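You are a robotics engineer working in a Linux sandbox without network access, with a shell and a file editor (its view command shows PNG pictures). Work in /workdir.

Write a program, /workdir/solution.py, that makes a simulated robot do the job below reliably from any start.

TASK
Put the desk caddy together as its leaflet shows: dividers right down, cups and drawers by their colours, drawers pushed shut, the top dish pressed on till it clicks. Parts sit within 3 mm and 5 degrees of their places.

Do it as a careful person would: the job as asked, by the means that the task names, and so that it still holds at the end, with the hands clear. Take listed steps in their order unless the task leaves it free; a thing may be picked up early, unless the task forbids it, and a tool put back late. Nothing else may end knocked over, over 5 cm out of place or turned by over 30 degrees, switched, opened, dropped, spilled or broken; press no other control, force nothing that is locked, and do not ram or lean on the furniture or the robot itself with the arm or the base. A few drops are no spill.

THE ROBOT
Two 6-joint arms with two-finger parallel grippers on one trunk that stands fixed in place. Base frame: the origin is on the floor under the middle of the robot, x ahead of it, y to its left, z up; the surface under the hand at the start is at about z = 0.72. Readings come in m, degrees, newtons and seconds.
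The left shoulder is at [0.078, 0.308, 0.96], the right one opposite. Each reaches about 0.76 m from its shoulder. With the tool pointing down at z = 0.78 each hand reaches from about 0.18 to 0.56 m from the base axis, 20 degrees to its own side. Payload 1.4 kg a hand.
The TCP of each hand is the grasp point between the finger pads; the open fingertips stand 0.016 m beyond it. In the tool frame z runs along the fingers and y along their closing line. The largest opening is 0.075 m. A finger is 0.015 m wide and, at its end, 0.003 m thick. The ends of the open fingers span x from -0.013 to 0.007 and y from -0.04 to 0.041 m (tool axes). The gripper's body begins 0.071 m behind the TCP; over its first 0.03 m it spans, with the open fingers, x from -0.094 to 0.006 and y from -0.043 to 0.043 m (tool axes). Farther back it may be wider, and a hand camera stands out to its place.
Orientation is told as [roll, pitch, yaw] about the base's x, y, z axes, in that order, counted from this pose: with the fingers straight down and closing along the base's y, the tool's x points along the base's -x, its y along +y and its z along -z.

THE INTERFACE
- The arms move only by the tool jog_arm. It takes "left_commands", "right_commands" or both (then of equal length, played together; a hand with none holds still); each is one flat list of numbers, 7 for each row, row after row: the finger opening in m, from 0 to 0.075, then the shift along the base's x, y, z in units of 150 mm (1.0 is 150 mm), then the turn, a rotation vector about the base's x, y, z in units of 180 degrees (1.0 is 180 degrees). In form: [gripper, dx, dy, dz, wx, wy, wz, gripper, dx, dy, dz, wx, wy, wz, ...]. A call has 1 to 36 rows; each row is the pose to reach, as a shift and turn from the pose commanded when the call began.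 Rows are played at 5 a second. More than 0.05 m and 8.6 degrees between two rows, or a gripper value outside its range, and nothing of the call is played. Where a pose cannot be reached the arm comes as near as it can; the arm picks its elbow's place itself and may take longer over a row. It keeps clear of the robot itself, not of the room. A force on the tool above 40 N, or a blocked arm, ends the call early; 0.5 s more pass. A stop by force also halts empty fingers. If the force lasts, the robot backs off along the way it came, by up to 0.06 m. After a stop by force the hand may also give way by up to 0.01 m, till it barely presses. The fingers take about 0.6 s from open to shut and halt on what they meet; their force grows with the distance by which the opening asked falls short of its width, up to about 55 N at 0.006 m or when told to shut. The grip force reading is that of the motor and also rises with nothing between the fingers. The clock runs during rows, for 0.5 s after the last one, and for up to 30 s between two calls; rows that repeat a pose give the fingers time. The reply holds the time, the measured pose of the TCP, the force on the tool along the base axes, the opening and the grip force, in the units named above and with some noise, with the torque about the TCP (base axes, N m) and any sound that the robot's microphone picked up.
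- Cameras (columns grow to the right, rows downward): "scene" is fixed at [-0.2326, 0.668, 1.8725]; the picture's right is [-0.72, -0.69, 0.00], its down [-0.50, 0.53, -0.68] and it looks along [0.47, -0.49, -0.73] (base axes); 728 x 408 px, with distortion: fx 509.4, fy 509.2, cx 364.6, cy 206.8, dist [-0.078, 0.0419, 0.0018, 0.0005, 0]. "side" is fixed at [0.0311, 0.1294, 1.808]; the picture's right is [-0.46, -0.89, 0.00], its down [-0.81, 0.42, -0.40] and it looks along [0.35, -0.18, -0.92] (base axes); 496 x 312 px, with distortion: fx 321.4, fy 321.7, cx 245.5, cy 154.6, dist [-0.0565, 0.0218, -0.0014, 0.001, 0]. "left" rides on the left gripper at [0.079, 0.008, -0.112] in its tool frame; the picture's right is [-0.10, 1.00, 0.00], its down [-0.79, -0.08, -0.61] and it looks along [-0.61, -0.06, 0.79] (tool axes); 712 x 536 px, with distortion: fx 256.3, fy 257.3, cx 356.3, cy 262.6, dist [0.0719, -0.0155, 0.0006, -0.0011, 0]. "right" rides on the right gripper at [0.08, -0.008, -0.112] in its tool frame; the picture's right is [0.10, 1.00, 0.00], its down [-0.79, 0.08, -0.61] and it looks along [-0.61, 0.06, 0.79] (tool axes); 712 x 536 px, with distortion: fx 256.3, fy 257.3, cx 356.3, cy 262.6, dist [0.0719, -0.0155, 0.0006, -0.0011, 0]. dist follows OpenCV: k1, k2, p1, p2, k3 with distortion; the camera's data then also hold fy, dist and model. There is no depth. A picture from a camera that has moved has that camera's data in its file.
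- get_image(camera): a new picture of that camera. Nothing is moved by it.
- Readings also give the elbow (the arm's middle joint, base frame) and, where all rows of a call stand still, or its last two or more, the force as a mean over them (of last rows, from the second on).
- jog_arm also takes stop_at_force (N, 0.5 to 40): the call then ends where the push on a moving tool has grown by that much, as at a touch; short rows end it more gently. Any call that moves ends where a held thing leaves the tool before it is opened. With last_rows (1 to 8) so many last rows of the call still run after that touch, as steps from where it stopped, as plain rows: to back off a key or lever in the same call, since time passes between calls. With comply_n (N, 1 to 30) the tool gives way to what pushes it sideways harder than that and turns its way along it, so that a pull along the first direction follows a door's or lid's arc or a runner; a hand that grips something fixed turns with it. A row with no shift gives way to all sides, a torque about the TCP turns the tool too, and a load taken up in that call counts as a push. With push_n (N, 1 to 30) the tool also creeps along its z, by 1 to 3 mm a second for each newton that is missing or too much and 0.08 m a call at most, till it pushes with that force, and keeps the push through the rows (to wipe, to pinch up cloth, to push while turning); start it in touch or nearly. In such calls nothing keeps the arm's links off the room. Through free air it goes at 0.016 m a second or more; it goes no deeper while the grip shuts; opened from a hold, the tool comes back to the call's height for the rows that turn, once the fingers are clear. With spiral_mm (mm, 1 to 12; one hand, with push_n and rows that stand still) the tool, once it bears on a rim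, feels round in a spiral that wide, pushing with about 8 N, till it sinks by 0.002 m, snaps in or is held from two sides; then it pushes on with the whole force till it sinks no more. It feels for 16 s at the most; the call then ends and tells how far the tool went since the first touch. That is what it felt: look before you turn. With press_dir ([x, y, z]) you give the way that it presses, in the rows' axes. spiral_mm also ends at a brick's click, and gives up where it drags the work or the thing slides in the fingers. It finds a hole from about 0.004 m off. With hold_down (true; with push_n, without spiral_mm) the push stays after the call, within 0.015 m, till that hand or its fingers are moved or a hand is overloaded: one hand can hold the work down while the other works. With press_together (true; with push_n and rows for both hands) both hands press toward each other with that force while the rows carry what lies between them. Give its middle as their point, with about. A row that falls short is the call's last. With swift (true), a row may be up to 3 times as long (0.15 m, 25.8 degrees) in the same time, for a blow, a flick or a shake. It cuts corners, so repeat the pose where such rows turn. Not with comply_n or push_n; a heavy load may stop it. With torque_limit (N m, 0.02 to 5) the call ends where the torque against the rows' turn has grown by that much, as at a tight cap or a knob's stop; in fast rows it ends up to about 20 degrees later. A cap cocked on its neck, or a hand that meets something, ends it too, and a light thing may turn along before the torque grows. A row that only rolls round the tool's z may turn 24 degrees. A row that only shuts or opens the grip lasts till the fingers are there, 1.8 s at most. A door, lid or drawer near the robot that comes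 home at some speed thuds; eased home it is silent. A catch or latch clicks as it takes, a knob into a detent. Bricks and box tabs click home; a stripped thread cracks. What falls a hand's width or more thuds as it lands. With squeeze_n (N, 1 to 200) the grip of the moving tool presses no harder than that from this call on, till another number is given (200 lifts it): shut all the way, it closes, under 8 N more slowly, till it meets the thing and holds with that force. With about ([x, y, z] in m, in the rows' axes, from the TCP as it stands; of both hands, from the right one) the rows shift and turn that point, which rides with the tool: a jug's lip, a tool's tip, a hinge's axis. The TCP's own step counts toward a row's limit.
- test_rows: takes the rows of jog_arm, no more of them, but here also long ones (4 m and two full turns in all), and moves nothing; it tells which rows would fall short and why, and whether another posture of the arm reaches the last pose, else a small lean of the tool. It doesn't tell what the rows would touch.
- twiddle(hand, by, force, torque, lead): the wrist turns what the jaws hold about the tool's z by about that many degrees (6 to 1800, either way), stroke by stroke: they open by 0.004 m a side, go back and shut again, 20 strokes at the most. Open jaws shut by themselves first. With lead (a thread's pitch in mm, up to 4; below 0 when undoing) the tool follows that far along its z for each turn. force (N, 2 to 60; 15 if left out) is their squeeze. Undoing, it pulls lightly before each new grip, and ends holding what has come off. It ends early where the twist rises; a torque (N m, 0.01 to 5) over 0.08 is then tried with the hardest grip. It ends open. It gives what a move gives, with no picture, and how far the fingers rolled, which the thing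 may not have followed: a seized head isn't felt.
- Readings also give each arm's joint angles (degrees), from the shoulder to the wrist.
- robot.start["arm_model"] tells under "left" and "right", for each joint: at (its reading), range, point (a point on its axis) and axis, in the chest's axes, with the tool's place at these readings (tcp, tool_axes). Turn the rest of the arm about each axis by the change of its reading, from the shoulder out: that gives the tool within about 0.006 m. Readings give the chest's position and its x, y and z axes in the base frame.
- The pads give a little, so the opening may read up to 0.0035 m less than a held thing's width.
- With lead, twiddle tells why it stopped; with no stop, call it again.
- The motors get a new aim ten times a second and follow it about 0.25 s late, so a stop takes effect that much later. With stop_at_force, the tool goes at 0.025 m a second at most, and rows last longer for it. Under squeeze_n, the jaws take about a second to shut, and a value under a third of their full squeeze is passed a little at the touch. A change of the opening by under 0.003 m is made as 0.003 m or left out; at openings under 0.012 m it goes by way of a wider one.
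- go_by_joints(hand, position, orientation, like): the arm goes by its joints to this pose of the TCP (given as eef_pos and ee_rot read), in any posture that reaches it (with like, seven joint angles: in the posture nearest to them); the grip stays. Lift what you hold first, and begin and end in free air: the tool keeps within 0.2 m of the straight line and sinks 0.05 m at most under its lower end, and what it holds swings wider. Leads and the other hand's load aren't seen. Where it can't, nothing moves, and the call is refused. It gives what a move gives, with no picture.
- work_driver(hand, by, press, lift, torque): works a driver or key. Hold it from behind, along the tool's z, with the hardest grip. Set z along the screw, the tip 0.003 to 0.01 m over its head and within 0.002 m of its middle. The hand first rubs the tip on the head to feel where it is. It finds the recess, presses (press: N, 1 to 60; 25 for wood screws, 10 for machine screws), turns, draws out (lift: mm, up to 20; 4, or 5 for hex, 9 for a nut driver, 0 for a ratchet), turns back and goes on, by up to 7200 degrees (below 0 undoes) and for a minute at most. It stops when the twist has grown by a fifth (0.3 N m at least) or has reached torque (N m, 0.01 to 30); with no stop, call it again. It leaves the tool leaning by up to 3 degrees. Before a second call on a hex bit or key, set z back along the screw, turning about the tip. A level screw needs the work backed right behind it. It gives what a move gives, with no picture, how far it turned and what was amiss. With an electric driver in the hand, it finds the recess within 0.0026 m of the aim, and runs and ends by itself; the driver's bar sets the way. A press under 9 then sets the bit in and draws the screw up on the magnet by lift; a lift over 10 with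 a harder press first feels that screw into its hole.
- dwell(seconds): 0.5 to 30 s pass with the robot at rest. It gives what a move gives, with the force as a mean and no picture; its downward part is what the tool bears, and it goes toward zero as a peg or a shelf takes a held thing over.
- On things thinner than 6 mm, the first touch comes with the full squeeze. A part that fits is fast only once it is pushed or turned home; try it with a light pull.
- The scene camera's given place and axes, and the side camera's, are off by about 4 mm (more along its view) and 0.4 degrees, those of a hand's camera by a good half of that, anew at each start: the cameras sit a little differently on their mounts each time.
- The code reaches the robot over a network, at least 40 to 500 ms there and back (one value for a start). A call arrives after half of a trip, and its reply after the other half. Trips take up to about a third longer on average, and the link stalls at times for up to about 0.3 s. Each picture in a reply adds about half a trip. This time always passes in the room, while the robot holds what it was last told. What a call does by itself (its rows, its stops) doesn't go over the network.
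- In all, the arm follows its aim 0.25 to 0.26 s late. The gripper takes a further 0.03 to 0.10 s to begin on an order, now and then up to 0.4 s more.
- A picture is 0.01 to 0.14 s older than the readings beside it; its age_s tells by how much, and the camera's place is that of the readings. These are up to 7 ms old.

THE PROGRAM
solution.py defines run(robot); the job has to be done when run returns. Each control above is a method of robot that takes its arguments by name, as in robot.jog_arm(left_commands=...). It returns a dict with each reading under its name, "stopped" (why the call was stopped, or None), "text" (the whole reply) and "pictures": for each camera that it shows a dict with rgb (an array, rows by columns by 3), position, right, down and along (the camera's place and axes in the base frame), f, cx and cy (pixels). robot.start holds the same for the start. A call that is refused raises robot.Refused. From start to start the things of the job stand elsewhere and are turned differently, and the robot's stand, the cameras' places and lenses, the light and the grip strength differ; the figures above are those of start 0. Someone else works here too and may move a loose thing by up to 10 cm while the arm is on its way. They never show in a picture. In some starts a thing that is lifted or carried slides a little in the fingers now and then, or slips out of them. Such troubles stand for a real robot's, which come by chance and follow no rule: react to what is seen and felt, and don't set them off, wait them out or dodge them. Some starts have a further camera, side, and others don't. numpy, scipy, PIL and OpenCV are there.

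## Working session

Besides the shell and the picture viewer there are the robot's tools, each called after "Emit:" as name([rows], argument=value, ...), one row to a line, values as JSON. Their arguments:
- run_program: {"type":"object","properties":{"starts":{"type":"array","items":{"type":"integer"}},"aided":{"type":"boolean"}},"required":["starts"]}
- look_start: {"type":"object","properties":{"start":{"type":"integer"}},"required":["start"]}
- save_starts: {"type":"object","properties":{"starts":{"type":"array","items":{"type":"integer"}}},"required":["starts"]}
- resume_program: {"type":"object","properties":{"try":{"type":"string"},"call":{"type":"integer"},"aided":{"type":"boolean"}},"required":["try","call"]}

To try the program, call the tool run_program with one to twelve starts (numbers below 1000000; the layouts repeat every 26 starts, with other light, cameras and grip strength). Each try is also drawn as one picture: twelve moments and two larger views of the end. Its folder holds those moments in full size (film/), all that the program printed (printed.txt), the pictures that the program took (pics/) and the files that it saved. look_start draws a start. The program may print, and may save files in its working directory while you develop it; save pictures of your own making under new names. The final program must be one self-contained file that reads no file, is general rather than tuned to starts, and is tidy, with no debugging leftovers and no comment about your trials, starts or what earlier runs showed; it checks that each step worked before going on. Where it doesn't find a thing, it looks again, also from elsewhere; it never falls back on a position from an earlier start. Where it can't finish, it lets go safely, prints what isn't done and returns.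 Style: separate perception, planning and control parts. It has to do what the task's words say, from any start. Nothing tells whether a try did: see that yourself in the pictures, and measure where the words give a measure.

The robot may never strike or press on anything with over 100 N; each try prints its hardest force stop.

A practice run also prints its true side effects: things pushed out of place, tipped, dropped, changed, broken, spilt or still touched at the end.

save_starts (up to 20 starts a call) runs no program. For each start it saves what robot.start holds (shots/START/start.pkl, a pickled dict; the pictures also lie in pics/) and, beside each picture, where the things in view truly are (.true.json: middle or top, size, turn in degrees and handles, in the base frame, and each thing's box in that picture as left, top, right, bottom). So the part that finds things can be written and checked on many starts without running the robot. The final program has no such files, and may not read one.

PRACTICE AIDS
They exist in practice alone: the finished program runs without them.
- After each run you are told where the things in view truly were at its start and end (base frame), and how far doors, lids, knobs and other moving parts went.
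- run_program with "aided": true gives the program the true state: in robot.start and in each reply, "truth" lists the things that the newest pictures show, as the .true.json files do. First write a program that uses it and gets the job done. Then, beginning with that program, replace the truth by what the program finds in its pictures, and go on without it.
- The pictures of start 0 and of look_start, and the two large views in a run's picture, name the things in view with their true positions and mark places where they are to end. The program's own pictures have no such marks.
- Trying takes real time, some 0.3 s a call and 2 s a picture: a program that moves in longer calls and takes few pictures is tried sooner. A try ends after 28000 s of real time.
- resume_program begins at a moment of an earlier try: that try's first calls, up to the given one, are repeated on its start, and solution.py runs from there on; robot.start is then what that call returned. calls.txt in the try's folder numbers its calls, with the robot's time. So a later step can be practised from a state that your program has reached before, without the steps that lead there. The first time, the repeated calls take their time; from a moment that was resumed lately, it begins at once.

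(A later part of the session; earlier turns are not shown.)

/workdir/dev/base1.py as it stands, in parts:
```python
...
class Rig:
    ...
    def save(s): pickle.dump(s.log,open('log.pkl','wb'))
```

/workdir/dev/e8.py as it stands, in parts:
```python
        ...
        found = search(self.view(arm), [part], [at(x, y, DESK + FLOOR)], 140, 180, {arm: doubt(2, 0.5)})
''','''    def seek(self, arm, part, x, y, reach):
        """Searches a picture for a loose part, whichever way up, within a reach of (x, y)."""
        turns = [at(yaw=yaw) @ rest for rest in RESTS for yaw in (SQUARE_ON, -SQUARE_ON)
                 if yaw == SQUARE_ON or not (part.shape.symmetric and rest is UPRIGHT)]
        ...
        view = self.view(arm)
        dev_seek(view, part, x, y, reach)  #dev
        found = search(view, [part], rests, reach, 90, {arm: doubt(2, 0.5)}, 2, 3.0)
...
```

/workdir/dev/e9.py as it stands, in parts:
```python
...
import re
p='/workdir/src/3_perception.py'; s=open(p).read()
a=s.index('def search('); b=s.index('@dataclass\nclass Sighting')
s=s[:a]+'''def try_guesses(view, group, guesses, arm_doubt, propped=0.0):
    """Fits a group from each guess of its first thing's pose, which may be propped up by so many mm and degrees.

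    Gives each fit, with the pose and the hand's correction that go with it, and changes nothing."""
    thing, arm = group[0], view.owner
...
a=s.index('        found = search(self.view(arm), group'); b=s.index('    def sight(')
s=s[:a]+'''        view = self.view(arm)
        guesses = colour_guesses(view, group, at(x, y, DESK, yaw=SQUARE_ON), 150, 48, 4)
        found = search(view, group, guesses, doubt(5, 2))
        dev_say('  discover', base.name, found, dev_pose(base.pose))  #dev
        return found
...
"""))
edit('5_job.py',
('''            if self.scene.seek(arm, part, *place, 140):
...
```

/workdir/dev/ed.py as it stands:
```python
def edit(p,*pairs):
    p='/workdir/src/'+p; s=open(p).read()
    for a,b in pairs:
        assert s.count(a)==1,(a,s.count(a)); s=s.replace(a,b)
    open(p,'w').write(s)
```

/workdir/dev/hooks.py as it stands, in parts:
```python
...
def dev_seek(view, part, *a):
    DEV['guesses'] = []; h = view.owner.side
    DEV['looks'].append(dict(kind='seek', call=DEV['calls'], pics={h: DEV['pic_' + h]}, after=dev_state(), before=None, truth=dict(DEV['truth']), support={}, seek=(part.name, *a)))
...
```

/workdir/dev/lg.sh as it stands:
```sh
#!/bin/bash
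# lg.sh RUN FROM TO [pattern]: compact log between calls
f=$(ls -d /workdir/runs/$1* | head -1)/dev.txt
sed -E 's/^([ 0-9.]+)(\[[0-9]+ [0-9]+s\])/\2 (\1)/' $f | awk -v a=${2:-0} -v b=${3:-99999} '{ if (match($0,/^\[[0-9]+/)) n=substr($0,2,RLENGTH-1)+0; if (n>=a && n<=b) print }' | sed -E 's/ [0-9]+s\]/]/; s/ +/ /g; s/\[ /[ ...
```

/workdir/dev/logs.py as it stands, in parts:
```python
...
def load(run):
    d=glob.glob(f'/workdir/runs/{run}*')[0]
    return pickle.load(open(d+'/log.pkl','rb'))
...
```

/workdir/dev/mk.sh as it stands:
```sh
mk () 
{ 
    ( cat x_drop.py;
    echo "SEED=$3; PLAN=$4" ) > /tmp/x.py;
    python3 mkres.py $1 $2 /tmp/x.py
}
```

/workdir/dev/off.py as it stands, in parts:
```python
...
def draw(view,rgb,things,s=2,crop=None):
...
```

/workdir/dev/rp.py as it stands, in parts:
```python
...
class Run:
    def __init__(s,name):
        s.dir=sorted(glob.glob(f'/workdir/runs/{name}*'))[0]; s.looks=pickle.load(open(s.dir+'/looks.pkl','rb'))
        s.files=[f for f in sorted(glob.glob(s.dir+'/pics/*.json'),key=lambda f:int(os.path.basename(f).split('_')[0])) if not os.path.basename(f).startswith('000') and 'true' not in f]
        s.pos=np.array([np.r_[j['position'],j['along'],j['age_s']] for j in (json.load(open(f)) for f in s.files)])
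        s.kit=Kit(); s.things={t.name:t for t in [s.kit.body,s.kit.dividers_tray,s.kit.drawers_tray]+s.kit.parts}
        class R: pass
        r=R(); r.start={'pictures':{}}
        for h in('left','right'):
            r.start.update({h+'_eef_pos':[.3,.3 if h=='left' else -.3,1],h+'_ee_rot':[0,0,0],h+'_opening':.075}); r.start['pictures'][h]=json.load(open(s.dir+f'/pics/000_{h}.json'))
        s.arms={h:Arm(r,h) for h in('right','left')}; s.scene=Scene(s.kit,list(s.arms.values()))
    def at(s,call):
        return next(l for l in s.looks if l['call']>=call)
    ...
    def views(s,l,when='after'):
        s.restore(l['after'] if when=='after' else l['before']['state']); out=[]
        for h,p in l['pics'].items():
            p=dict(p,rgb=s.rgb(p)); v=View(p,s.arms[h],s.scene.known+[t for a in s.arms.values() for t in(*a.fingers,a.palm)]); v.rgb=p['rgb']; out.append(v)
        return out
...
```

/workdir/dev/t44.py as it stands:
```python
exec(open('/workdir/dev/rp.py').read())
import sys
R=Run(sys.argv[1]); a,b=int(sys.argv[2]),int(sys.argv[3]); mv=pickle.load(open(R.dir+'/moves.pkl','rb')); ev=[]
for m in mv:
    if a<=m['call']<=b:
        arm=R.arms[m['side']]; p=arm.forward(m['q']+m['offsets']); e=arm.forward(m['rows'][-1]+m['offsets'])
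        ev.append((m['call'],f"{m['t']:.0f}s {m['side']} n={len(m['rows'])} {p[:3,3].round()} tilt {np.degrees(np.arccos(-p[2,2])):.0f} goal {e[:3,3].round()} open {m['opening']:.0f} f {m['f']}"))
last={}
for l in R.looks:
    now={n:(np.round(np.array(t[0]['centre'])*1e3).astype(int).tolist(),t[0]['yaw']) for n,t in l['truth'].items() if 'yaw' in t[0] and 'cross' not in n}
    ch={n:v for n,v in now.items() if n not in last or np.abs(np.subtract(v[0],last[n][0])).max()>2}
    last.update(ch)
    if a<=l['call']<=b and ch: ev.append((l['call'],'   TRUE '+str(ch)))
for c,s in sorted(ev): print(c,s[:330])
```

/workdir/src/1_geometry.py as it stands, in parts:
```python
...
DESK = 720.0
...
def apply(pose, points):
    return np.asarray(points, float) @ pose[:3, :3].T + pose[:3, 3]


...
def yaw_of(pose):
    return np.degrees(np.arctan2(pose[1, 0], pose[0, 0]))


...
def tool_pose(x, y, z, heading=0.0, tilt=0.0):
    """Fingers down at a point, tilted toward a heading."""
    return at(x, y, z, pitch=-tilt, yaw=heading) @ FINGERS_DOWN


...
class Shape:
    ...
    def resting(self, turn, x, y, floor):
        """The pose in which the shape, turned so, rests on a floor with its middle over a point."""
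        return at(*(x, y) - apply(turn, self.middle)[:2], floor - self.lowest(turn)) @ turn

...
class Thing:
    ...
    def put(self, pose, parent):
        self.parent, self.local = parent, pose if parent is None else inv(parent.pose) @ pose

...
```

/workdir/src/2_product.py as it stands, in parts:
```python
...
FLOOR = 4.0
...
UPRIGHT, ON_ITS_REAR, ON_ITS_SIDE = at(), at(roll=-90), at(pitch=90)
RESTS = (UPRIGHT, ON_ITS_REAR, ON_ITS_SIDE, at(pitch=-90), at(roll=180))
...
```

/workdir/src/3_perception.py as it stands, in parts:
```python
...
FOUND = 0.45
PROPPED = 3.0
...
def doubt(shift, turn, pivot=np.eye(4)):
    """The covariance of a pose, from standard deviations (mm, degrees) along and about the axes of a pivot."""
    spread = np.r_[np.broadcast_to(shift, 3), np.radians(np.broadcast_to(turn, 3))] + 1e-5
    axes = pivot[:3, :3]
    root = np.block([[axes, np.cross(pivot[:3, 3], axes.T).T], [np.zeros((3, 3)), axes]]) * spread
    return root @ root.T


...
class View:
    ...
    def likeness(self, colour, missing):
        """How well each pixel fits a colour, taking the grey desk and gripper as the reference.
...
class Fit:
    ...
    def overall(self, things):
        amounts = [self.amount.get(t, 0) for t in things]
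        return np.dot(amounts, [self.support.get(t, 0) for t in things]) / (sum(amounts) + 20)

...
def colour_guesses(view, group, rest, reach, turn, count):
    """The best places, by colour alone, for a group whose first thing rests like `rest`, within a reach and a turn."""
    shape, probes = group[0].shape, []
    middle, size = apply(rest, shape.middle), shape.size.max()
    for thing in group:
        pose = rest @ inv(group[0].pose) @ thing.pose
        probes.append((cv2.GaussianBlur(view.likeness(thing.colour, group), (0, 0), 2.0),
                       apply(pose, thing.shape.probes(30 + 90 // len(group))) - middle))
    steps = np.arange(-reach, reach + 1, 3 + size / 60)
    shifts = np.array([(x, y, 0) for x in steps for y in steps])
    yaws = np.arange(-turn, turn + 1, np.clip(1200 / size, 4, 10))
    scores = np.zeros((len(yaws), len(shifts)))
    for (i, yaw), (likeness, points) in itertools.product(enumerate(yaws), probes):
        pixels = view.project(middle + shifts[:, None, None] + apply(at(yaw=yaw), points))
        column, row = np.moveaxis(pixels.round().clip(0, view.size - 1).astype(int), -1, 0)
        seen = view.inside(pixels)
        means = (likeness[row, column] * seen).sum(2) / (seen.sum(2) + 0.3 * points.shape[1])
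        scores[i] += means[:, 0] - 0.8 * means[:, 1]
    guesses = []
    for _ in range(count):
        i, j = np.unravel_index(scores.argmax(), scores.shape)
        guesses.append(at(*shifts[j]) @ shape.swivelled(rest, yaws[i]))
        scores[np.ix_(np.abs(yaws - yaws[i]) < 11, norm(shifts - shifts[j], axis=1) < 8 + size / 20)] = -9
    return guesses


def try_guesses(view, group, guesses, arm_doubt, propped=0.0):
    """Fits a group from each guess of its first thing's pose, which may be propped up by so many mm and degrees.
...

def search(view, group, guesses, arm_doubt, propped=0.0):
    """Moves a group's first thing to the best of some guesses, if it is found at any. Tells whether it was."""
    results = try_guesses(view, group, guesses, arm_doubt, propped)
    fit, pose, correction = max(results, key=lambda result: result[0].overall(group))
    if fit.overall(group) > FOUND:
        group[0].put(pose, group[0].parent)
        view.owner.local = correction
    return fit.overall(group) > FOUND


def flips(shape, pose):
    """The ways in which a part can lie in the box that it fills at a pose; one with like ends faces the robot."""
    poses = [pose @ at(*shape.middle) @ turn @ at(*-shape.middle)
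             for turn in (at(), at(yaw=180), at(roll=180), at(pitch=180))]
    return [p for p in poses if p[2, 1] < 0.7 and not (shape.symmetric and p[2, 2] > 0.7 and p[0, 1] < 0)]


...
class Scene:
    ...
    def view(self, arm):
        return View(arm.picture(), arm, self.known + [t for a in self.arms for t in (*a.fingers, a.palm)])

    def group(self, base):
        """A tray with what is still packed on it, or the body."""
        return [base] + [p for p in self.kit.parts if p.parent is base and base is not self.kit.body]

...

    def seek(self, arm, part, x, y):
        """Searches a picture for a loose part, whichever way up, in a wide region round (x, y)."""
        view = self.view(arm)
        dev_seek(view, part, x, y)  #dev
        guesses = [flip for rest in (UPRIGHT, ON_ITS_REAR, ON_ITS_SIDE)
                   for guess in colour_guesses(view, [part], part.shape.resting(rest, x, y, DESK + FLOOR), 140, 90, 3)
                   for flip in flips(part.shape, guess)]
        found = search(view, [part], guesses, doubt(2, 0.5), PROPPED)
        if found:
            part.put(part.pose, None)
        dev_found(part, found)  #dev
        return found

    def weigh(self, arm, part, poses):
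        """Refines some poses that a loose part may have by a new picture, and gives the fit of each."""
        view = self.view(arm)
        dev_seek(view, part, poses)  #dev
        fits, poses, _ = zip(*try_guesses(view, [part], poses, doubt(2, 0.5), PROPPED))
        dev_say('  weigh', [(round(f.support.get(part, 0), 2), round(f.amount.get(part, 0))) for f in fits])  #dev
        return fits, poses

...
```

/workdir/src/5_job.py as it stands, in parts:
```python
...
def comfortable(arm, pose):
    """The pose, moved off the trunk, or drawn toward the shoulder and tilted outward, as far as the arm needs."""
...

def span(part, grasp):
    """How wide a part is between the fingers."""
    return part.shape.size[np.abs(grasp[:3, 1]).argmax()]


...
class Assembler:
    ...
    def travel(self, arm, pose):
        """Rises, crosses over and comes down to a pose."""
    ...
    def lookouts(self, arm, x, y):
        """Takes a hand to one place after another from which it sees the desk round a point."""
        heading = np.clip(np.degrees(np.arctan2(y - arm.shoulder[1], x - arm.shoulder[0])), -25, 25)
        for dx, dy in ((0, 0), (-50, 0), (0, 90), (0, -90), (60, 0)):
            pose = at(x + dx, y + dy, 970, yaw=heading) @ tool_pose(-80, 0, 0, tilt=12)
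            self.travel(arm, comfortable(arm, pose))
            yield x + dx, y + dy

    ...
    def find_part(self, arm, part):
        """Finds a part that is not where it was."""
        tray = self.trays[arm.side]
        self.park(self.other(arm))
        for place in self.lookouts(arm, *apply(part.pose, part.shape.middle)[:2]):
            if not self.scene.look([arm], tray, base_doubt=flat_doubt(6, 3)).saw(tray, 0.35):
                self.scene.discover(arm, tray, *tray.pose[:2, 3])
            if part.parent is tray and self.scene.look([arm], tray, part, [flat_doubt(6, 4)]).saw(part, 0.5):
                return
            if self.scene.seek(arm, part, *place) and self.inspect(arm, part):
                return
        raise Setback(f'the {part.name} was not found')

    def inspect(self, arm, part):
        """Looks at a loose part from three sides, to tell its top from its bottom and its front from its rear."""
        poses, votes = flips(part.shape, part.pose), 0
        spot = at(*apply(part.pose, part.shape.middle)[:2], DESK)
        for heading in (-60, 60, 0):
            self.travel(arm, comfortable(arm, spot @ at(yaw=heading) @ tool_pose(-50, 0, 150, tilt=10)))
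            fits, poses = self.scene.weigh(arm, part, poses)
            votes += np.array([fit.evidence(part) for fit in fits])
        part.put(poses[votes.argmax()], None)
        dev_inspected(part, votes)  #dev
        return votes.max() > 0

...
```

```bash
cd /workdir/dev; W=210 ./lg.sh 033_start77 259 350; cat > t63.py <<'EOF'
exec(open('/workdir/dev/rp.py').read())
import sys
R=Run(sys.argv[1]); out=[]
for c in map(int,sys.argv[2:]):
    l=R.at(c); v=R.views(l)[0]; im=draw(v,v.rgb,[],1)[...,::-1]; out.append(cv2.resize(im,None,fx=.62,fy=.62,interpolation=cv2.INTER_AREA))
out+= [out[0]*0]*(-len(out)%3)
Image.fromarray(np.vstack([np.hstack(out[i:i+3]) for i in range(0,len(out),3)])).save('/workdir/view/a.png')
EOF
ls ../runs/033_start77/pics | head -5; head -3 ../runs/033_start77/calls.txt
```

```text
[266] look body=0.76/292
[269] look divider=0.58/167
[270] seek pink cup True 63.0 mid [392.4 -307.6 750.5] up [-1 0 0] z [0.3 0.9 0] yaw 141 TRUE [0.411, -0.285, 0.75] -106.0 89
[272] weigh [(np.float64(0.8), 101), (np.float64(0.8), 101), (np.float64(0.72), 76), (np.float64(0.72), 75)]
[274] weigh [(np.float64(0.71), 46), (np.float64(0.72), 46), (np.float64(0.61), 72), (np.float64(0.62), 73)]
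[276] weigh [(np.float64(0.84), 70), (np.float64(0.84), 70), (np.float64(0.63), 118), (np.float64(0.63), 118)]
[276] inspected [74.5 74.7 53.7 53.7] mid [392.5 -306.1 750.1] up [1 0 0] z [0.3 0.9 0] yaw -31 TRUE [0.411, -0.285, 0.75] -106.0 89
[276] righting 0.4 pick [401 -283 765] tilt 25 camlow False ease 39 put [357 -358 786] tilt 65 camlow True ease 15 [370 -350 724 0 0 -150]
[276] grasp pink cup lean 0 tilt 65.0 ease 38.5
[279] look divider=0.64/503 pink cu=0.76/68 moved [1.2 -1.3 -0.2 0 0.7 0.2]
[281] look divider=0.63/468 pink cu=0.73/68
[283] look divider=0.60/295 pink cu=0.71/68
[285] look divider=0.56/321 pink cu=0.64/127 moved [0.6 -0.1 -0.5 -0.1 -1.3 0.9]
[287] gripped 34.1 [0.2 0.3 -0.9 0 0 -0]
[295] look divider=0.56/232
[296] seek pink cup False 37.0 mid [370 -350 761] up [0 0 1] z [0 0 1] yaw -150 TRUE [0.392, -0.326, 0.761] -149.0 0
[298] look divider=0.51/193
[299] seek pink cup False 39.0 mid [370 -350 761] up [0 0 1] z [0 0 1] yaw -150 TRUE [0.392, -0.326, 0.761] -149.0 0
[301] look divider=0.52/218
[302] seek pink cup False 35.0 mid [370 -350 761] up [0 0 1] z [0 0 1] yaw -150 TRUE [0.392, -0.326, 0.761] -149.0 0
[304] look divider=0.56/276
[305] seek pink cup True 59.0 mid [370.5 -347.8 762.4] up [0 0 1] z [0 0 1] yaw -151 TRUE [0.392, -0.326, 0.761] -149.0 0
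[307] weigh [(np.float64(0.7), 106), (np.float64(0.64), 75), (np.float64(0.64), 75)]
[309] weigh [(np.float64(0.7), 108), (np.float64(0.62), 90), (np.float64(0.62), 90)]
[311] weigh [(np.float64(0.67), 105), (np.float64(0.66), 82), (np.float64(0.66), 82)]
[311] inspected [75.6 47 47.2] mid [371.5 -347.7 761.6] up [0 0 1] z [0 0 1] yaw -150 TRUE [0.392, -0.326, 0.761] -149.0 0
[311] RESULT mid [371.5 -347.7 761.6] up [0 0 1] z [0 0 1] yaw -150 TRUE [0.392, -0.326, 0.761] -149.0 0
[311] grasp pink cup lean 0 tilt 14.0 ease 50.5
[314] look divider=0.61/329 pink cu=0.75/107 moved [0.1 -0.8 0.5 -0.1 -0.3 -1.2]
[316] look divider=0.61/355 pink cu=0.74/108
[318] look divider=0.63/368 pink cu=0.73/120
[320] look divider=0.64/351 pink cu=0.69/150
[321] gripped 53.3 [2.2 -1.6 1 0 0 -0]
[331] look body=0.80/114
[333] discover body True [490.3 -55.9 720 0 0 -89.9]
[335] look divider=0.53/232
[336] seek pink cup False 38.0 mid [386.1 -337.1 852.6] up [-0.4 -0.3 0.8] z [-0.3 -0.5 0.8] yaw -161 TRUE [0.527, -0.202, 0.742] 82.0 88
[338] look divider=0.53/181
[339] seek pink cup False 26.0 mid [386.1 -337.1 852.6] up [-0.4 -0.3 0.8] z [-0.3 -0.5 0.8] yaw -161 TRUE [0.527, -0.202, 0.742] 82.0 88
[341] look divider=0.50/245
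[342] seek pink cup False 39.0 mid [386.1 -337.1 852.6] up [-0.4 -0.3 0.8] z [-0.3 -0.5 0.8] yaw -161 TRUE [0.527, -0.202, 0.742] 82.0 88
[344] look divider=0.53/283
[345] seek pink cup False 29.0 mid [386.1 -337.1 852.6] up [-0.4 -0.3 0.8] z [-0.3 -0.5 0.8] yaw -161 TRUE [0.527, -0.202, 0.742] 82.0 88
[347] look divider=0.52/274
[348] seek pink cup False 40.0 mid [386.1 -337.1 852.6] up [-0.4 -0.3 0.8] z [-0.3 -0.5 0.8] yaw -161 TRUE [0.527, -0.202, 0.742] 82.0 88
[348] SETBACK the pink cup was not found
301_right.json
301_right.png
308_right.json
308_right.png
311_right.json
1 1.7 s go_by_joints
2 2.8 s go_by_joints
3 6.7 s jog_arm
```

```bash
cd /workdir/dev; python3 - <<'EOF'
s=open('rp.py').read()
s=s.replace("json.load(open(s.dir+f'/pics/000_{h}.json'))","json.load(open(sorted(glob.glob('/workdir/runs/*_'+s.dir.split('_')[-1]+f'/pics/000_{h}.json'))[0]))")
open('rp.py','w').write(s)
EOF
OMP_NUM_THREADS=1 python3 t63.py 033_start77 296 299 305 336 342 348
```

```text
(no output)
```

View /workdir/view/a.png

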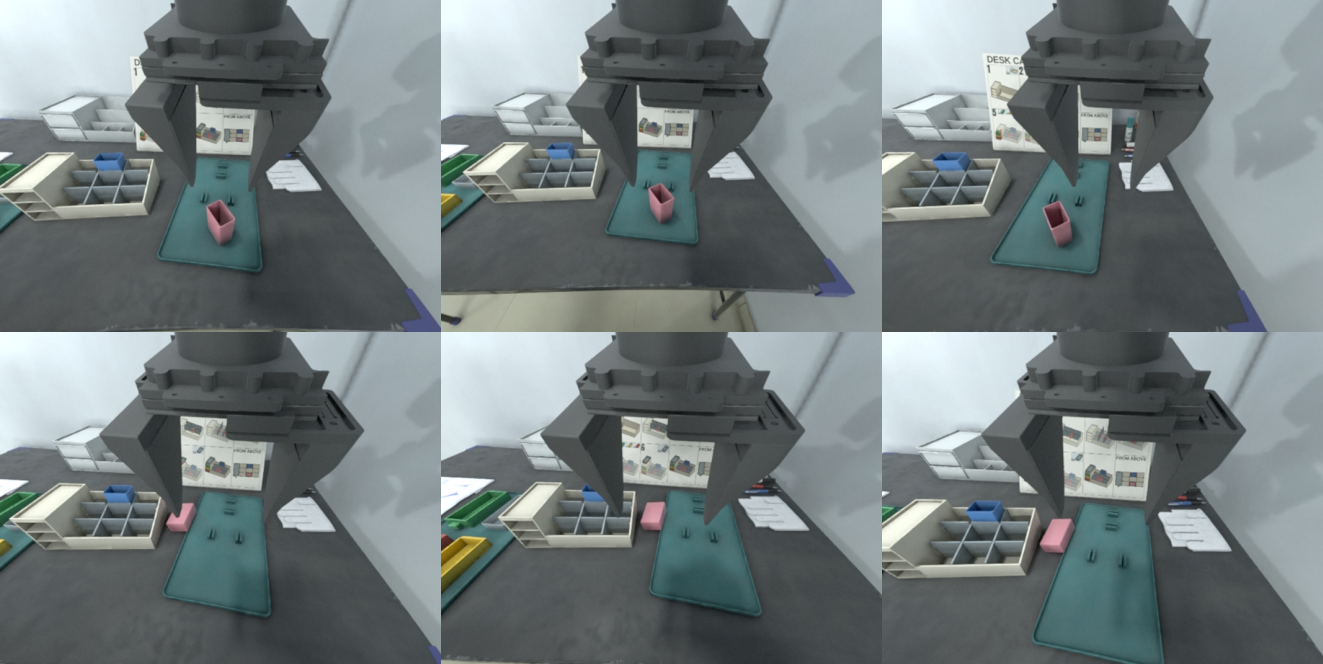

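```bash
cd /workdir/dev; cat > t64.py <<'EOF'
exec(open('/workdir/dev/rp.py').read())
R=Run('033_start77'); part=R.things['pink cup']; out=[]
for c in (296,299,342,348):
    l=R.at(c); v=R.views(l)[0]; _,x,y=l['seek']; print(c,x,y)
    out.append((v.likeness(part.colour,[part])[::-1,::-1]*255).astype(np.uint8)[150:450,150:500])
    for rest in RESTS[:3]:
        gs=colour_guesses(v,[part],part.shape.resting(rest,x,y,DESK+FLOOR),140,90,3)
        rs=try_guesses(v,[part],gs,doubt(2,.5),3.)
        print('  ',[(apply(g,part.shape.middle)[:2].round().tolist(),round(yaw_of(g@inv(rest))),round(float(r[0].overall([part])),2),round(r[0].amount.get(part,0))) for g,r in zip(gs,rs)])
Image.fromarray(np.hstack(out)).save('/workdir/view/a.png')
EOF
OMP_NUM_THREADS=1 python3 t64.py
```

```text
296 370.0 -350.0
   [([382.0, -346.0], 90, 0.26, 64), ([374.0, -346.0], -90, 0.26, 55), ([374.0, -346.0], 20, 0.5, 70)]
   [([391.0, -346.0], -80, 0.35, 66), ([395.0, -346.0], 90, 0.28, 76), ([404.0, -346.0], -80, 0.25, 49)]
   [([370.0, -359.0], -20, 0.11, 44), ([370.0, -342.0], -90, 0.04, 55), ([370.0, -350.0], -40, 0.09, 45)]
299 320.0 -350.0
   [([375.0, -346.0], 90, 0.27, 69), ([375.0, -350.0], -90, 0.28, 57), ([375.0, -350.0], 70, 0.24, 59)]
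   [([396.0, -350.0], 90, 0.33, 78), ([392.0, -350.0], -90, 0.32, 47), ([383.0, -350.0], 90, 0.35, 76)]
   [([383.0, -346.0], 20, 0.34, 50), ([379.0, -359.0], -20, 0.12, 44), ([366.0, -359.0], -10, 0.17, 45)]
342 386.0683291763524 -247.13819899804298
   [([479.0, -226.0], 80, 0.07, 63), ([492.0, -226.0], -90, 0.17, 53), ([479.0, -226.0], -90, 0.23, 59)]
   [([509.0, -231.0], 80, 0.37, 53), ([509.0, -231.0], -90, 0.39, 39), ([504.0, -226.0], 0, 0.08, 31)]
   [([492.0, -226.0], -80, 0.07, 37), ([525.0, -226.0], -80, 0.07, 35), ([492.0, -231.0], 90, 0.04, 31)]
348 446.0683291763524 -337.138198998043
   [([501.0, -253.0], 0, 0.07, 52), ([518.0, -240.0], -80, 0.07, 61), ([505.0, -240.0], -90, 0.06, 54)]
   [([505.0, -232.0], 90, 0.25, 50), ([518.0, -232.0], 90, 0.37, 65), ([497.0, -232.0], -90, 0.38, 51)]
   [([492.0, -227.0], -90, 0.28, 71), ([497.0, -236.0], -70, 0.07, 46), ([526.0, -232.0], -90, 0.1, 55)]
```

View /workdir/view/a.png

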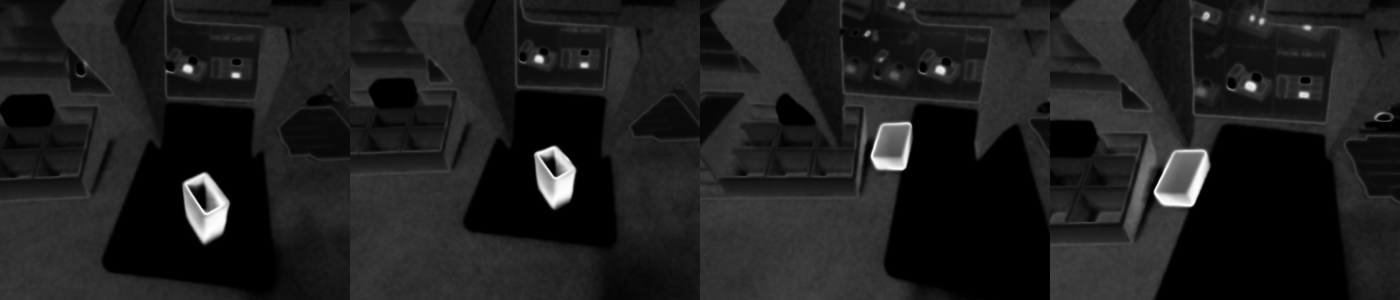

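```bash
cd /workdir/dev; cat > e10.py <<'EOF'
from ed import edit
edit('3_perception.py',
("axis=1) < 8 + size / 20)] = -9","axis=1) < 22)] = -9"),
('''def search(view, group, guesses, arm_doubt, propped=0.0):''','''def search(view, group, guesses, arm_doubt, propped=0.0, least=FOUND):'''),
('''    if fit.overall(group) > FOUND:
        group[0].put(pose, group[0].parent)
        view.owner.local = correction
    return fit.overall(group) > FOUND
''','''    if fit.overall(group) < least:
        return False
    group[0].put(pose, group[0].parent)
    view.owner.local = correction
    return True
'''),
('''    def seek(self, arm, part, x, y):
        """Searches a picture for a loose part, whichever way up, in a wide region round (x, y)."""
''','''    def seek(self, arm, part, x, y, reach):
        """Searches a picture for what may be a loose part, whichever way up, within a reach of (x, y)."""
'''),
("dev_seek(view, part, x, y)","dev_seek(view, part, x, y, reach)"),
("""        guesses = [flip for rest in (UPRIGHT, ON_ITS_REAR, ON_ITS_SIDE)
                   for guess in colour_guesses(view, [part], part.shape.resting(rest, x, y, DESK + FLOOR), 140, 90, 3)
                   for flip in flips(part.shape, guess)]
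        found = search(view, [part], guesses, doubt(2, 0.5), PROPPED)
""","""        rests = [part.shape.resting(rest, x, y, DESK + FLOOR) for rest in (UPRIGHT, ON_ITS_REAR, ON_ITS_SIDE)]
        guesses = [flip for rest in rests for guess in colour_guesses(view, [part], rest, reach, 90, 8)
                   for flip in flips(part.shape, guess)]
        found = search(view, [part], guesses, doubt(2, 0.5), PROPPED, 0.33)
"""),
("[(round(f.support.get(part, 0), 2), round(f.amount.get(part, 0))) for f in fits]","*[f'{f.support.get(part, 0):.2f}/{f.amount.get(part, 0):.0f}' for f in fits]"))
edit('5_job.py',
("self.scene.seek(arm, part, *place) and","self.scene.seek(arm, part, *place, 140) and"),
('''        """Looks at a loose part from three sides, to tell its top from its bottom and its front from its rear."""
        poses, votes = flips(part.shape, part.pose), 0
        spot = at(*apply(part.pose, part.shape.middle)[:2], DESK)
        for heading in (-60, 60, 0):
            self.travel(arm, comfortable(arm, spot @ at(yaw=heading) @ tool_pose(-50, 0, 150, tilt=10)))
            fits''','''        """Looks at a loose part from near by and from several sides. Tells whether it is there, and how it lies."""
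        x, y, _ = apply(part.pose, part.shape.middle)
        stands = [comfortable(arm, at(x, y, DESK, yaw=heading) @ tool_pose(-50, 0, 150, tilt=10))
                  for heading in (0, -60, 60, 0)]
        self.travel(arm, stands[0])
        if not self.scene.seek(arm, part, x, y, 35):
            return False
        poses, votes = flips(part.shape, part.pose), 0
        for stand in stands[1:]:
            self.travel(arm, stand)
            fits'''))
EOF
python3 e10.py; . ./mk.sh; mk 032_start77 259 1 "[('pink cup',None,0)]+[('pink cup',(60,115),35)]*6"
```

```text
1805 lines
```

Emit:
resume_program(try="032_start77", call=259, aided=true)

```text
start 77: the program ran to its end; ended at 869 s after 161 calls; force stops 0; side effects: none; picture: runs/034_start77/film.png
truly, at the start (base frame, m): caddy body middle [0.493, -0.036, 0.77], turned -104.0 degrees; low long divider middle [0.571, -0.332, 0.751], turned -96.0 degrees; tall long divider middle [0.621, -0.337, 0.759], turned -96.0 degrees; sloped cross divider middle [0.484, -0.287, 0.762], turned -96.0 degrees; sloped cross divider middle [0.476, -0.356, 0.762], turned -96.0 degrees; blue pen cup middle [0.376, -0.264, 0.773], turned -96.0 degrees; pink clip cup middle [0.366, -0.354, 0.761], turned -96.0 degrees; red caddy drawer middle [0.375, 0.269, 0.737], turned -93.0 degrees; yellow caddy drawer middle [0.371, 0.183, 0.737], turned -93.0 degrees; green caddy drawer middle [0.53, 0.261, 0.737], turned -93.0 degrees; caddy top dish middle [0.528, 0.175, 0.735], turned -93.0 degrees; caddy drawers tray middle [0.449, 0.222, 0.725], turned -93.0 degrees; caddy dividers tray middle [0.492, -0.323, 0.729], turned -96.0 degrees; packet of large gloves middle [0.611, 0.442, 0.723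], its own corners [[0.498, 0.349, 0.721], [0.613, 0.355, 0.72], [0.613, 0.53, 0.72], [0.499, 0.534, 0.726]], 75% lying open; loose stack of plastic gloves middle [0.584, -0.548, 0.723], its own corners [[0.527, -0.481, 0.722], [0.524, -0.614, 0.723], [0.664, -0.604, 0.723], [0.644, -0.473, 0.722]], 100% lying open
truly, at the end (base frame, m): caddy body middle [0.495, -0.03, 0.77], turned -87.0 degrees; low long divider middle [0.478, -0.059, 0.751], turned -87.0 degrees; tall long divider middle [0.515, -0.057, 0.759], turned -87.0 degrees; sloped cross divider middle [0.495, -0.029, 0.762], turned -87.0 degrees; sloped cross divider middle [0.498, -0.087, 0.762], turned -87.0 degrees; blue pen cup middle [0.535, -0.055, 0.773], turned -87.0 degrees; pink clip cup middle [0.279, -0.362, 0.741], turned 42.0 degrees; red caddy drawer middle [0.375, 0.269, 0.737], turned -93.0 degrees; yellow caddy drawer middle [0.371, 0.183, 0.737], turned -93.0 degrees; green caddy drawer middle [0.53, 0.261, 0.737], turned -93.0 degrees; caddy top dish middle [0.528, 0.175, 0.735], turned -93.0 degrees; caddy dividers tray middle [0.492, -0.322, 0.729], turned -96.0 degrees; caddy drawers tray middle [0.449, 0.222, 0.725], turned -93.0 degrees; packet of large gloves middle [0.611, 0.442, 0.723], its own corners [[0.498, 0.349, 0.721], [0.613, 0.355, 0.72], [0.613, 0.53, 0.72], [0.499, 0.534, 0.726]], 75% lying open; loose stack of plastic gloves middle [0.584, -0.548, 0.723], its own corners [[0.527, -0.481, 0.722], [0.524, -0.614, 0.723], [0.664, -0.604, 0.723], [0.644, -0.473, 0.722]], 100% lying open
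0 pink cup 259 306 ] yaw -62 TRUE [0.389, -0.332, 0.761] 122.0 0
1 pink cup 319 366 yaw -179 TRUE [0.423, -0.258, 0.761] -176.0 0
setback the right arm stopped: out of reach
setback the right arm stopped: out of reach
setback the right arm stopped: out of reach
2 pink cup 380 418 1] yaw 38 TRUE [0.279, -0.362, 0.741] 42.0 95
CRASH l=lean) @ grasp, top + 75))
    ~~~~~~~~~~~^^^^^^^^^^^^^^^^^^^^^^^^^^^^^^^^^^^^^^^^^^^^^^^^^^^^^^^^^^^^^^^
  File "solution.py", line 1288, in travel
    arm.go(rise, *hump, over, pose)
    ~~~~~~^^^^^^^^^^^^^^^^^^^^^^^^^
  File "solution.py", line 952, in go
    self._follow(rows + rows[-1:])
    ~~~~~~~~~~~~^^^^^^^^^^^^^^^^^^
  File "solution.py", line 940, in _follow
    self._play(rows)
    ~~~~~~~~~~^^^^^^
  File "solution.py", line 917, in _play
    raise Setback(f"the {self.side} arm stopped: {reply['stopped'] or 'out of reach'}")
<run_path>.Setback: the right arm stopped: out of reach
```

```bash
cd /workdir/dev; W=260 ./lg.sh 034_start77 259 450 "seek|insp|right|REPLY|SETB|gripped|RESULT"; OMP_NUM_THREADS=1 python3 t44.py 034_start77 384 398
```

```text
[270] seek pink cup True 63.0 mid [392.5 -307.2 750.5] up [1 0 0] z [0.3 0.9 0] yaw -38 TRUE [0.411, -0.285, 0.75] -106.0 89
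[272] seek pink cup True 64.0 mid [390.3 -306.1 751.6] up [1 0 0] z [0.3 1 0] yaw -84 TRUE [0.411, -0.285, 0.75] -106.0 89
[278] inspected [72.9 73.2 44.8 45.1] mid [392.7 -306.1 749.9] up [-1 0 0] z [0.3 0.9 0] yaw 147 TRUE [0.411, -0.285, 0.75] -106.0 89
[278] righting 0.4 pick [401 -283 765] tilt 25 camlow False ease 38 put [362 -337 786] tilt 65 camlow True ease 26 [370 -350 724 0 0 -60]
[289] gripped 33.8 [-0.2 0 -0.2 0 0 -0]
[298] seek pink cup True 51.0 mid [367.4 -353.3 762.4] up [0 0 1] z [0 0 1] yaw -62 TRUE [0.389, -0.332, 0.761] 122.0 0
[300] seek pink cup True 57.0 mid [366.5 -354.4 761.4] up [0 0 1] z [0 0 1] yaw -62 TRUE [0.389, -0.332, 0.761] 122.0 0
[306] inspected [74.6 47.3 47.6] mid [367.3 -353.2 762.2] up [0 0 1] z [0 0 1] yaw -62 TRUE [0.389, -0.332, 0.761] 122.0 0
[306] RESULT mid [367.3 -353.2 762.2] up [0 0 1] z [0 0 1] yaw -62 TRUE [0.389, -0.332, 0.761] 122.0 0
[316] gripped 53.3 [0 1.6 0.6 0 0 -0]
[329] seek pink cup True 50.0 mid [378.5 -241 746] up [0 -1 0.1] z [-0.5 0.9 0.1] yaw 27 TRUE [0.396, -0.22, 0.747] -150.0 82
[331] seek pink cup True 49.0 mid [376.9 -236.7 748.3] up [0 -1 0] z [-0.4 0.9 0] yaw 22 TRUE [0.396, -0.22, 0.747] -150.0 82
[337] inspected [44.7 23.4] mid [380.4 -239.1 747.7] up [0.1 -1 0.1] z [-0.5 0.9 0.1] yaw 28 TRUE [0.396, -0.22, 0.747] -150.0 82
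[337] righting 0.0 pick [369 -218 756] tilt 42 camlow True ease 25 put [405 -285 786] tilt 40 camlow False ease 47 [405 -280 724 0 0 0]
[349] gripped 52.7 [-1.1 1.6 -0.9 0 0 -0]
[358] seek pink cup True 55.0 mid [400.6 -279.7 763] up [0 0 1] z [0 0 1] yaw -0 TRUE [0.423, -0.258, 0.761] -176.0 0
[360] seek pink cup True 58.0 mid [404.7 -279.3 761] up [0 0 1] z [0 0 1] yaw 0 TRUE [0.423, -0.258, 0.761] -176.0 0
[366] inspected [68.3 42.9 42.8] mid [405.9 -279.2 761.3] up [0 0 1] z [0 0 1] yaw -179 TRUE [0.423, -0.258, 0.761] -176.0 0
[366] RESULT mid [405.9 -279.2 761.3] up [0 0 1] z [0 0 1] yaw -179 TRUE [0.423, -0.258, 0.761] -176.0 0
[377] gripped 53.3 [0.3 -2.8 2 0 0 0]
[380] REPLY None ['heard: thud'] [-1.8, 0.6, -0.6] 75.0 [403.4 -270.8 899.7]
[390] seek pink cup False 30.0 mid [393.4 -252.5 870.4] up [0.3 -0.5 0.8] z [0.3 -0.5 0.8] yaw -175 TRUE [0.279, -0.362, 0.741] 42.0 95
[393] seek pink cup True 55.0 mid [255.4 -373.9 742.6] up [0.1 -1 -0.1] z [-0.6 0.8 -0.1] yaw 38 TRUE [0.279, -0.362, 0.741] 42.0 95
[395] seek pink cup True 61.0 mid [254.8 -377.6 742.4] up [0 -1 -0.1] z [-0.6 0.8 -0.1] yaw 38 TRUE [0.279, -0.362, 0.741] 42.0 95
[396] REPLY None ["right hand out of reach, approached as far as the arm can: row 5 (row 5: the arm would meet the robot's body; short by 0.007 m and 8.0 degrees)"] [-0.5, 0.2, -1.0] 75.0 [206 -365 869.4]
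[396] SETBACK the right arm stopped: out of reach
[405] REPLY None ["right hand out of reach, approached as far as the arm can: row 3 (row 3: the arm would meet the robot's body; short by 0.017 m and 2.0 degrees)"] [0.2, -0.4, -0.5] 75.0 [202.3 -363.8 891.2]
[405] SETBACK the right arm stopped: out of reach
[415] seek pink cup True 52.0 mid [255.6 -376 740.9] up [0 -1 -0.1] z [-0.6 0.8 -0.1] yaw 37 TRUE [0.279, -0.362, 0.741] 42.0 95
[417] seek pink cup True 61.0 mid [254.2 -376.8 742.2] up [0 -1 -0.1] z [-0.6 0.8 -0.1] yaw 38 TRUE [0.279, -0.362, 0.741] 42.0 95
[418] REPLY None ["right hand out of reach, approached as far as the arm can: row 5 (row 5: the arm would meet the robot's body; short by 0.007 m and 7.0 degrees)"] [-1.1, -0.2, 0.3] 75.0 [209.8 -367 873.7]
[418] SETBACK the right arm stopped: out of reach
[418] RESULT mid [254.2 -376.8 742.2] up [0 -1 -0.1] z [-0.6 0.8 -0.1] yaw 38 TRUE [0.279, -0.362, 0.741] 42.0 95
[420] REPLY None ["right hand out of reach, approached as far as the arm can: row 20 (row 20: the arm would meet the robot's body; short by 0.003 m and 6.0 degrees)"] [0.3, 0.1, 0.9] 71.0 [216.6 -375.7 860.1]
<run_path>.Setback: the right arm stopped: out of reach
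384 773s left n=3 [338. 311. 975.] tilt 10 goal [338. 311. 973.] open 75 f [0.0, 0.4, 1.3]
385 775s left n=4 [335. 311. 989.] tilt 10 goal [336. 311. 994.] open 75 f [0.3, 0.6, -0.5]
386 776s left n=3 [335. 311. 989.] tilt 10 goal [335. 311. 993.] open 75 f [0.9, -0.4, -0.6]
387    TRUE {'pink cup': ([279, -362, 741], 42.0)}
388 782s right n=22 [ 314. -265.  970.] tilt 12 goal [ 314. -264.  971.] open 75 f [1.0, 0.3, 0.6]
391 794s right n=7 [ 263. -265.  970.] tilt 12 goal [ 262. -264.  970.] open 75 f [1.1, -0.2, 0.7]
394 810s right n=12 [ 206. -374.  872.] tilt 10 goal [ 206. -374.  870.] open 75 f [1.6, -0.1, 0.5]
396 818s right n=15 [ 206. -365.  869.] tilt 8 goal [ 230. -331.  870.] open 75 f [-0.5, 0.2, -1.0]
397 819s right n=3 [ 206. -365.  870.] tilt 8 goal [ 206. -365.  869.] open 75 f [-0.7, -0.1, 0.3]
398 820s right n=4 [ 205. -366.  886.] tilt 9 goal [ 205. -366.  887.] open 75 f [-0.1, 1.3, -0.3]
```

```bash
cd /workdir/dev; cat > e11.py <<'EOF'
from ed import edit
edit('5_job.py',
('''def span(part, grasp):''','''def viewpoint(arm, x, y, heading, back, height):
    """A pose from which a hand looks along a heading at a point of the desk, without crowding the shoulder."""
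    pose = at(x, y, DESK, yaw=heading) @ tool_pose(-back, 0, height, tilt=12)
    return comfortable(arm, at(x=max(0, 270 - pose[0, 3])) @ pose)


def span(part, grasp):'''),
("""            pose = at(x + dx, y + dy, 970, yaw=heading) @ tool_pose(-80, 0, 0, tilt=12)
            self.travel(arm, comfortable(arm, pose))
""","""            self.travel(arm, viewpoint(arm, x + dx, y + dy, heading, 80, 250))
"""),
("""        stands = [comfortable(arm, at(x, y, DESK, yaw=heading) @ tool_pose(-50, 0, 150, tilt=10))
                  for heading in (0, -60, 60, 0)]
        self.travel(arm, stands[0])
""","""        self.travel(arm, viewpoint(arm, x, y, 0, 50, 150))
"""),
("""        for stand in stands[1:]:
            self.travel(arm, stand)
""","""        for heading in (-60, 60, 0):
            self.travel(arm, viewpoint(arm, x, y, heading, 50, 150))
"""))
EOF
python3 e11.py; . ./mk.sh; mk 032_start77 259 1 "[('pink cup',None,0)]+[('pink cup',(60,115),25)]*7"
```

```text
1808 lines
```

Emit:
resume_program(try="032_start77", call=259, aided=true)

```text
start 77: the program ran to its end; ended at 966 s after 182 calls; force stops 0; side effects: caddy body is still touched; picture: runs/035_start77/film.png
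truly, at the start (base frame, m): caddy body middle [0.493, -0.036, 0.77], turned -104.0 degrees; low long divider middle [0.571, -0.332, 0.751], turned -96.0 degrees; tall long divider middle [0.621, -0.337, 0.759], turned -96.0 degrees; sloped cross divider middle [0.484, -0.287, 0.762], turned -96.0 degrees; sloped cross divider middle [0.476, -0.356, 0.762], turned -96.0 degrees; blue pen cup middle [0.376, -0.264, 0.773], turned -96.0 degrees; pink clip cup middle [0.366, -0.354, 0.761], turned -96.0 degrees; red caddy drawer middle [0.375, 0.269, 0.737], turned -93.0 degrees; yellow caddy drawer middle [0.371, 0.183, 0.737], turned -93.0 degrees; green caddy drawer middle [0.53, 0.261, 0.737], turned -93.0 degrees; caddy top dish middle [0.528, 0.175, 0.735], turned -93.0 degrees; caddy drawers tray middle [0.449, 0.222, 0.725], turned -93.0 degrees; caddy dividers tray middle [0.492, -0.323, 0.729], turned -96.0 degrees; packet of large gloves middle [0.611, 0.442, 0.723], its own corners [[0.498, 0.349, 0.721], [0.613, 0.355, 0.72], [0.613, 0.53, 0.72], [0.499, 0.534, 0.726]], 75% lying open; loose stack of plastic gloves middle [0.584, -0.548, 0.723], its own corners [[0.527, -0.481, 0.722], [0.524, -0.614, 0.723], [0.664, -0.604, 0.723], [0.644, -0.473, 0.722]], 100% lying open
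truly, at the end (base frame, m): caddy body middle [0.495, -0.033, 0.77], turned -87.0 degrees; low long divider middle [0.478, -0.062, 0.751], turned -87.0 degrees; tall long divider middle [0.515, -0.06, 0.759], turned -87.0 degrees; sloped cross divider middle [0.495, -0.032, 0.762], turned -87.0 degrees; sloped cross divider middle [0.498, -0.09, 0.762], turned -87.0 degrees; blue pen cup middle [0.535, -0.058, 0.773], turned -87.0 degrees; pink clip cup middle [0.465, -0.185, 0.736], turned 84.0 degrees; red caddy drawer middle [0.375, 0.269, 0.737], turned -93.0 degrees; yellow caddy drawer middle [0.371, 0.183, 0.737], turned -93.0 degrees; green caddy drawer middle [0.53, 0.261, 0.737], turned -93.0 degrees; caddy top dish middle [0.528, 0.175, 0.735], turned -93.0 degrees; caddy dividers tray middle [0.492, -0.322, 0.729], turned -96.0 degrees; caddy drawers tray middle [0.449, 0.222, 0.725], turned -93.0 degrees; desk caddy leaflet middle [0.799, -0.239, 0.853], turned -92.0 degrees; loose stack of plastic gloves middle [0.584, -0.548, 0.723], its own corners [[0.527, -0.481, 0.722], [0.524, -0.614, 0.723], [0.664, -0.604, 0.723], [0.644, -0.473, 0.722]], 100% lying open; packet of large gloves middle [0.611, 0.442, 0.723], its own corners [[0.498, 0.349, 0.721], [0.613, 0.355, 0.72], [0.613, 0.53, 0.72], [0.499, 0.534, 0.726]], 75% lying open
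0 pink cup 259 306 yaw -150 TRUE [0.396, -0.329, 0.761] -148.0 0
setback the pink cup has fallen over and cannot be stood up
setback the fingers met something near the pink cup
setback the pink cup has fallen over and cannot be stood up
1 pink cup 319 428 ] yaw -99 TRUE [0.465, -0.185, 0.736] 84.0 89
CRASH ,part,rng,height,tip)
               ~~~~^^^^^^^^^^^^^^^^^^^^^^^^^
  File "solution.py", line 1829, in drop
    job.pick(arm,part,*choose_grasp(arm,part,job.seat(part),False))
    ~~~~~~~~^^^^^^^^^^^^^^^^^^^^^^^^^^^^^^^^^^^^^^^^^^^^^^^^^^^^^^^
  File "solution.py", line 1458, in pick
    self.close_in(arm, base, part, at(roll=lean) @ grasp, top + 55)
    ~~~~~~~~~~~~~^^^^^^^^^^^^^^^^^^^^^^^^^^^^^^^^^^^^^^^^^^^^^^^^^^
  File "solution.py", line 1450, in close_in
    raise Setback(f'the fingers met something near the {thing.name}')
<run_path>.Setback: the fingers met something near the pink cup
```

```bash
cd /workdir/dev; W=200 ./lg.sh 035_start77 319 430 "seek|insp|right|REPLY|SETB|gripped|RESULT"; OMP_NUM_THREADS=1 python3 t63.py 035_start77 331 333 337
```

```text
[331] seek pink cup False 32.0 mid [387.7 -343.6 848.7] up [-0.3 -0.2 0.9] z [-0.2 -0.4 0.9] yaw -160 TRUE [0.46, -0.19, 0.742] 78.0 88
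[334] seek pink cup True 33.0 mid [447 -216.3 742] up [-0.1 -1 -0.1] z [-1 0.3 -0.1] yaw 75 TRUE [0.46, -0.19, 0.742] 78.0 88
[336] seek pink cup True 38.0 mid [463.3 -205.6 739.8] up [0 -1 0.2] z [-0.3 -0.9 0.2] yaw 165 TRUE [0.46, -0.19, 0.742] 78.0 88
[342] inspected [-2.6 -1.3] mid [465.3 -205.9 738.3] up [0 -1 -0.2] z [0.2 0.9 -0.2] yaw -14 TRUE [0.46, -0.19, 0.742] 78.0 88
[345] seek pink cup True 36.0 mid [448.4 -216.1 742.3] up [-0.1 -1 -0.1] z [-1 0.2 -0.1] yaw 77 TRUE [0.46, -0.19, 0.742] 78.0 88
[347] seek pink cup True 37.0 mid [427.1 -202.8 749.1] up [1 0 -0] z [-0.2 -1 -0] yaw -95 TRUE [0.46, -0.19, 0.742] 78.0 88
[353] inspected [-53.9 -54.1 -53.3 -64.6] mid [428.1 -201.3 745.7] up [1 0 0] z [0.2 1 0] yaw -67 TRUE [0.46, -0.19, 0.742] 78.0 88
[356] seek pink cup False 30.0 mid [428.1 -201.3 745.7] up [1 0 0] z [0.2 1 0] yaw -67 TRUE [0.46, -0.19, 0.742] 78.0 88
[359] seek pink cup True 39.0 mid [446.6 -216.9 743.5] up [-0.1 -1 -0.1] z [-1 0.2 -0.1] yaw 76 TRUE [0.46, -0.19, 0.742] 78.0 88
[361] seek pink cup True 35.0 mid [464.5 -205.6 739.2] up [0 -1 0.2] z [-0.3 -0.9 0.2] yaw 164 TRUE [0.46, -0.19, 0.742] 78.0 88
[367] inspected [-2.6 0.4] mid [463.6 -205.8 739.8] up [0 -1 -0.2] z [0.2 0.9 -0.2] yaw -14 TRUE [0.46, -0.19, 0.742] 78.0 88
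[367] SETBACK the pink cup has fallen over and cannot be stood up
[377] seek pink cup True 41.0 mid [448.3 -215.7 743.7] up [-0.1 -1 -0.1] z [-1 0.2 -0.1] yaw 76 TRUE [0.46, -0.19, 0.742] 78.0 88
[379] seek pink cup True 36.0 mid [464.1 -205.5 739.2] up [0 -1 0.2] z [-0.3 -1 0.2] yaw 165 TRUE [0.46, -0.19, 0.742] 78.0 88
[385] inspected [-20.9 -7.5] mid [461.2 -205.7 741.8] up [0 -1 -0.2] z [0.2 0.9 -0.2] yaw -13 TRUE [0.46, -0.19, 0.742] 78.0 88
[388] seek pink cup True 41.0 mid [467.3 -204.5 739.8] up [0 -1 0.2] z [-0.3 -1 0.2] yaw 165 TRUE [0.46, -0.19, 0.742] 78.0 88
[390] seek pink cup True 43.0 mid [462.8 -208 740.5] up [0 -1 0.2] z [-0.3 -0.9 0.2] yaw 164 TRUE [0.46, -0.19, 0.742] 78.0 88
[396] inspected [2.3 -6.8] mid [463.1 -205.2 739.7] up [-0.1 -1 0.2] z [-0.3 -0.9 0.2] yaw 165 TRUE [0.46, -0.19, 0.742] 78.0 88
[396] righting 0.2 pick [456 -228 749] tilt 34 camlow True ease 50 put [370 -180 782] tilt 45 camlow False ease 34 [370 -175 720 0 0 0]
[409] SETBACK the fingers met something near the pink cup
[420] seek pink cup True 38.0 mid [451.9 -208.2 739.3] up [0 -1 -0.1] z [-1 0.2 -0.1] yaw 80 TRUE [0.465, -0.185, 0.736] 84.0 89
[422] seek pink cup True 37.0 mid [452.2 -208.1 737.2] up [0 -1 0] z [1 -0.2 0] yaw -99 TRUE [0.465, -0.185, 0.736] 84.0 89
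[428] inspected [3.9 -24.6] mid [452.4 -208.1 736.2] up [0 -1 0] z [1 -0.2 0] yaw -99 TRUE [0.465, -0.185, 0.736] 84.0 89
[428] SETBACK the pink cup has fallen over and cannot be stood up
[428] RESULT mid [452.4 -208.1 736.2] up [0 -1 0] z [1 -0.2 0] yaw -99 TRUE [0.465, -0.185, 0.736] 84.0 89
```

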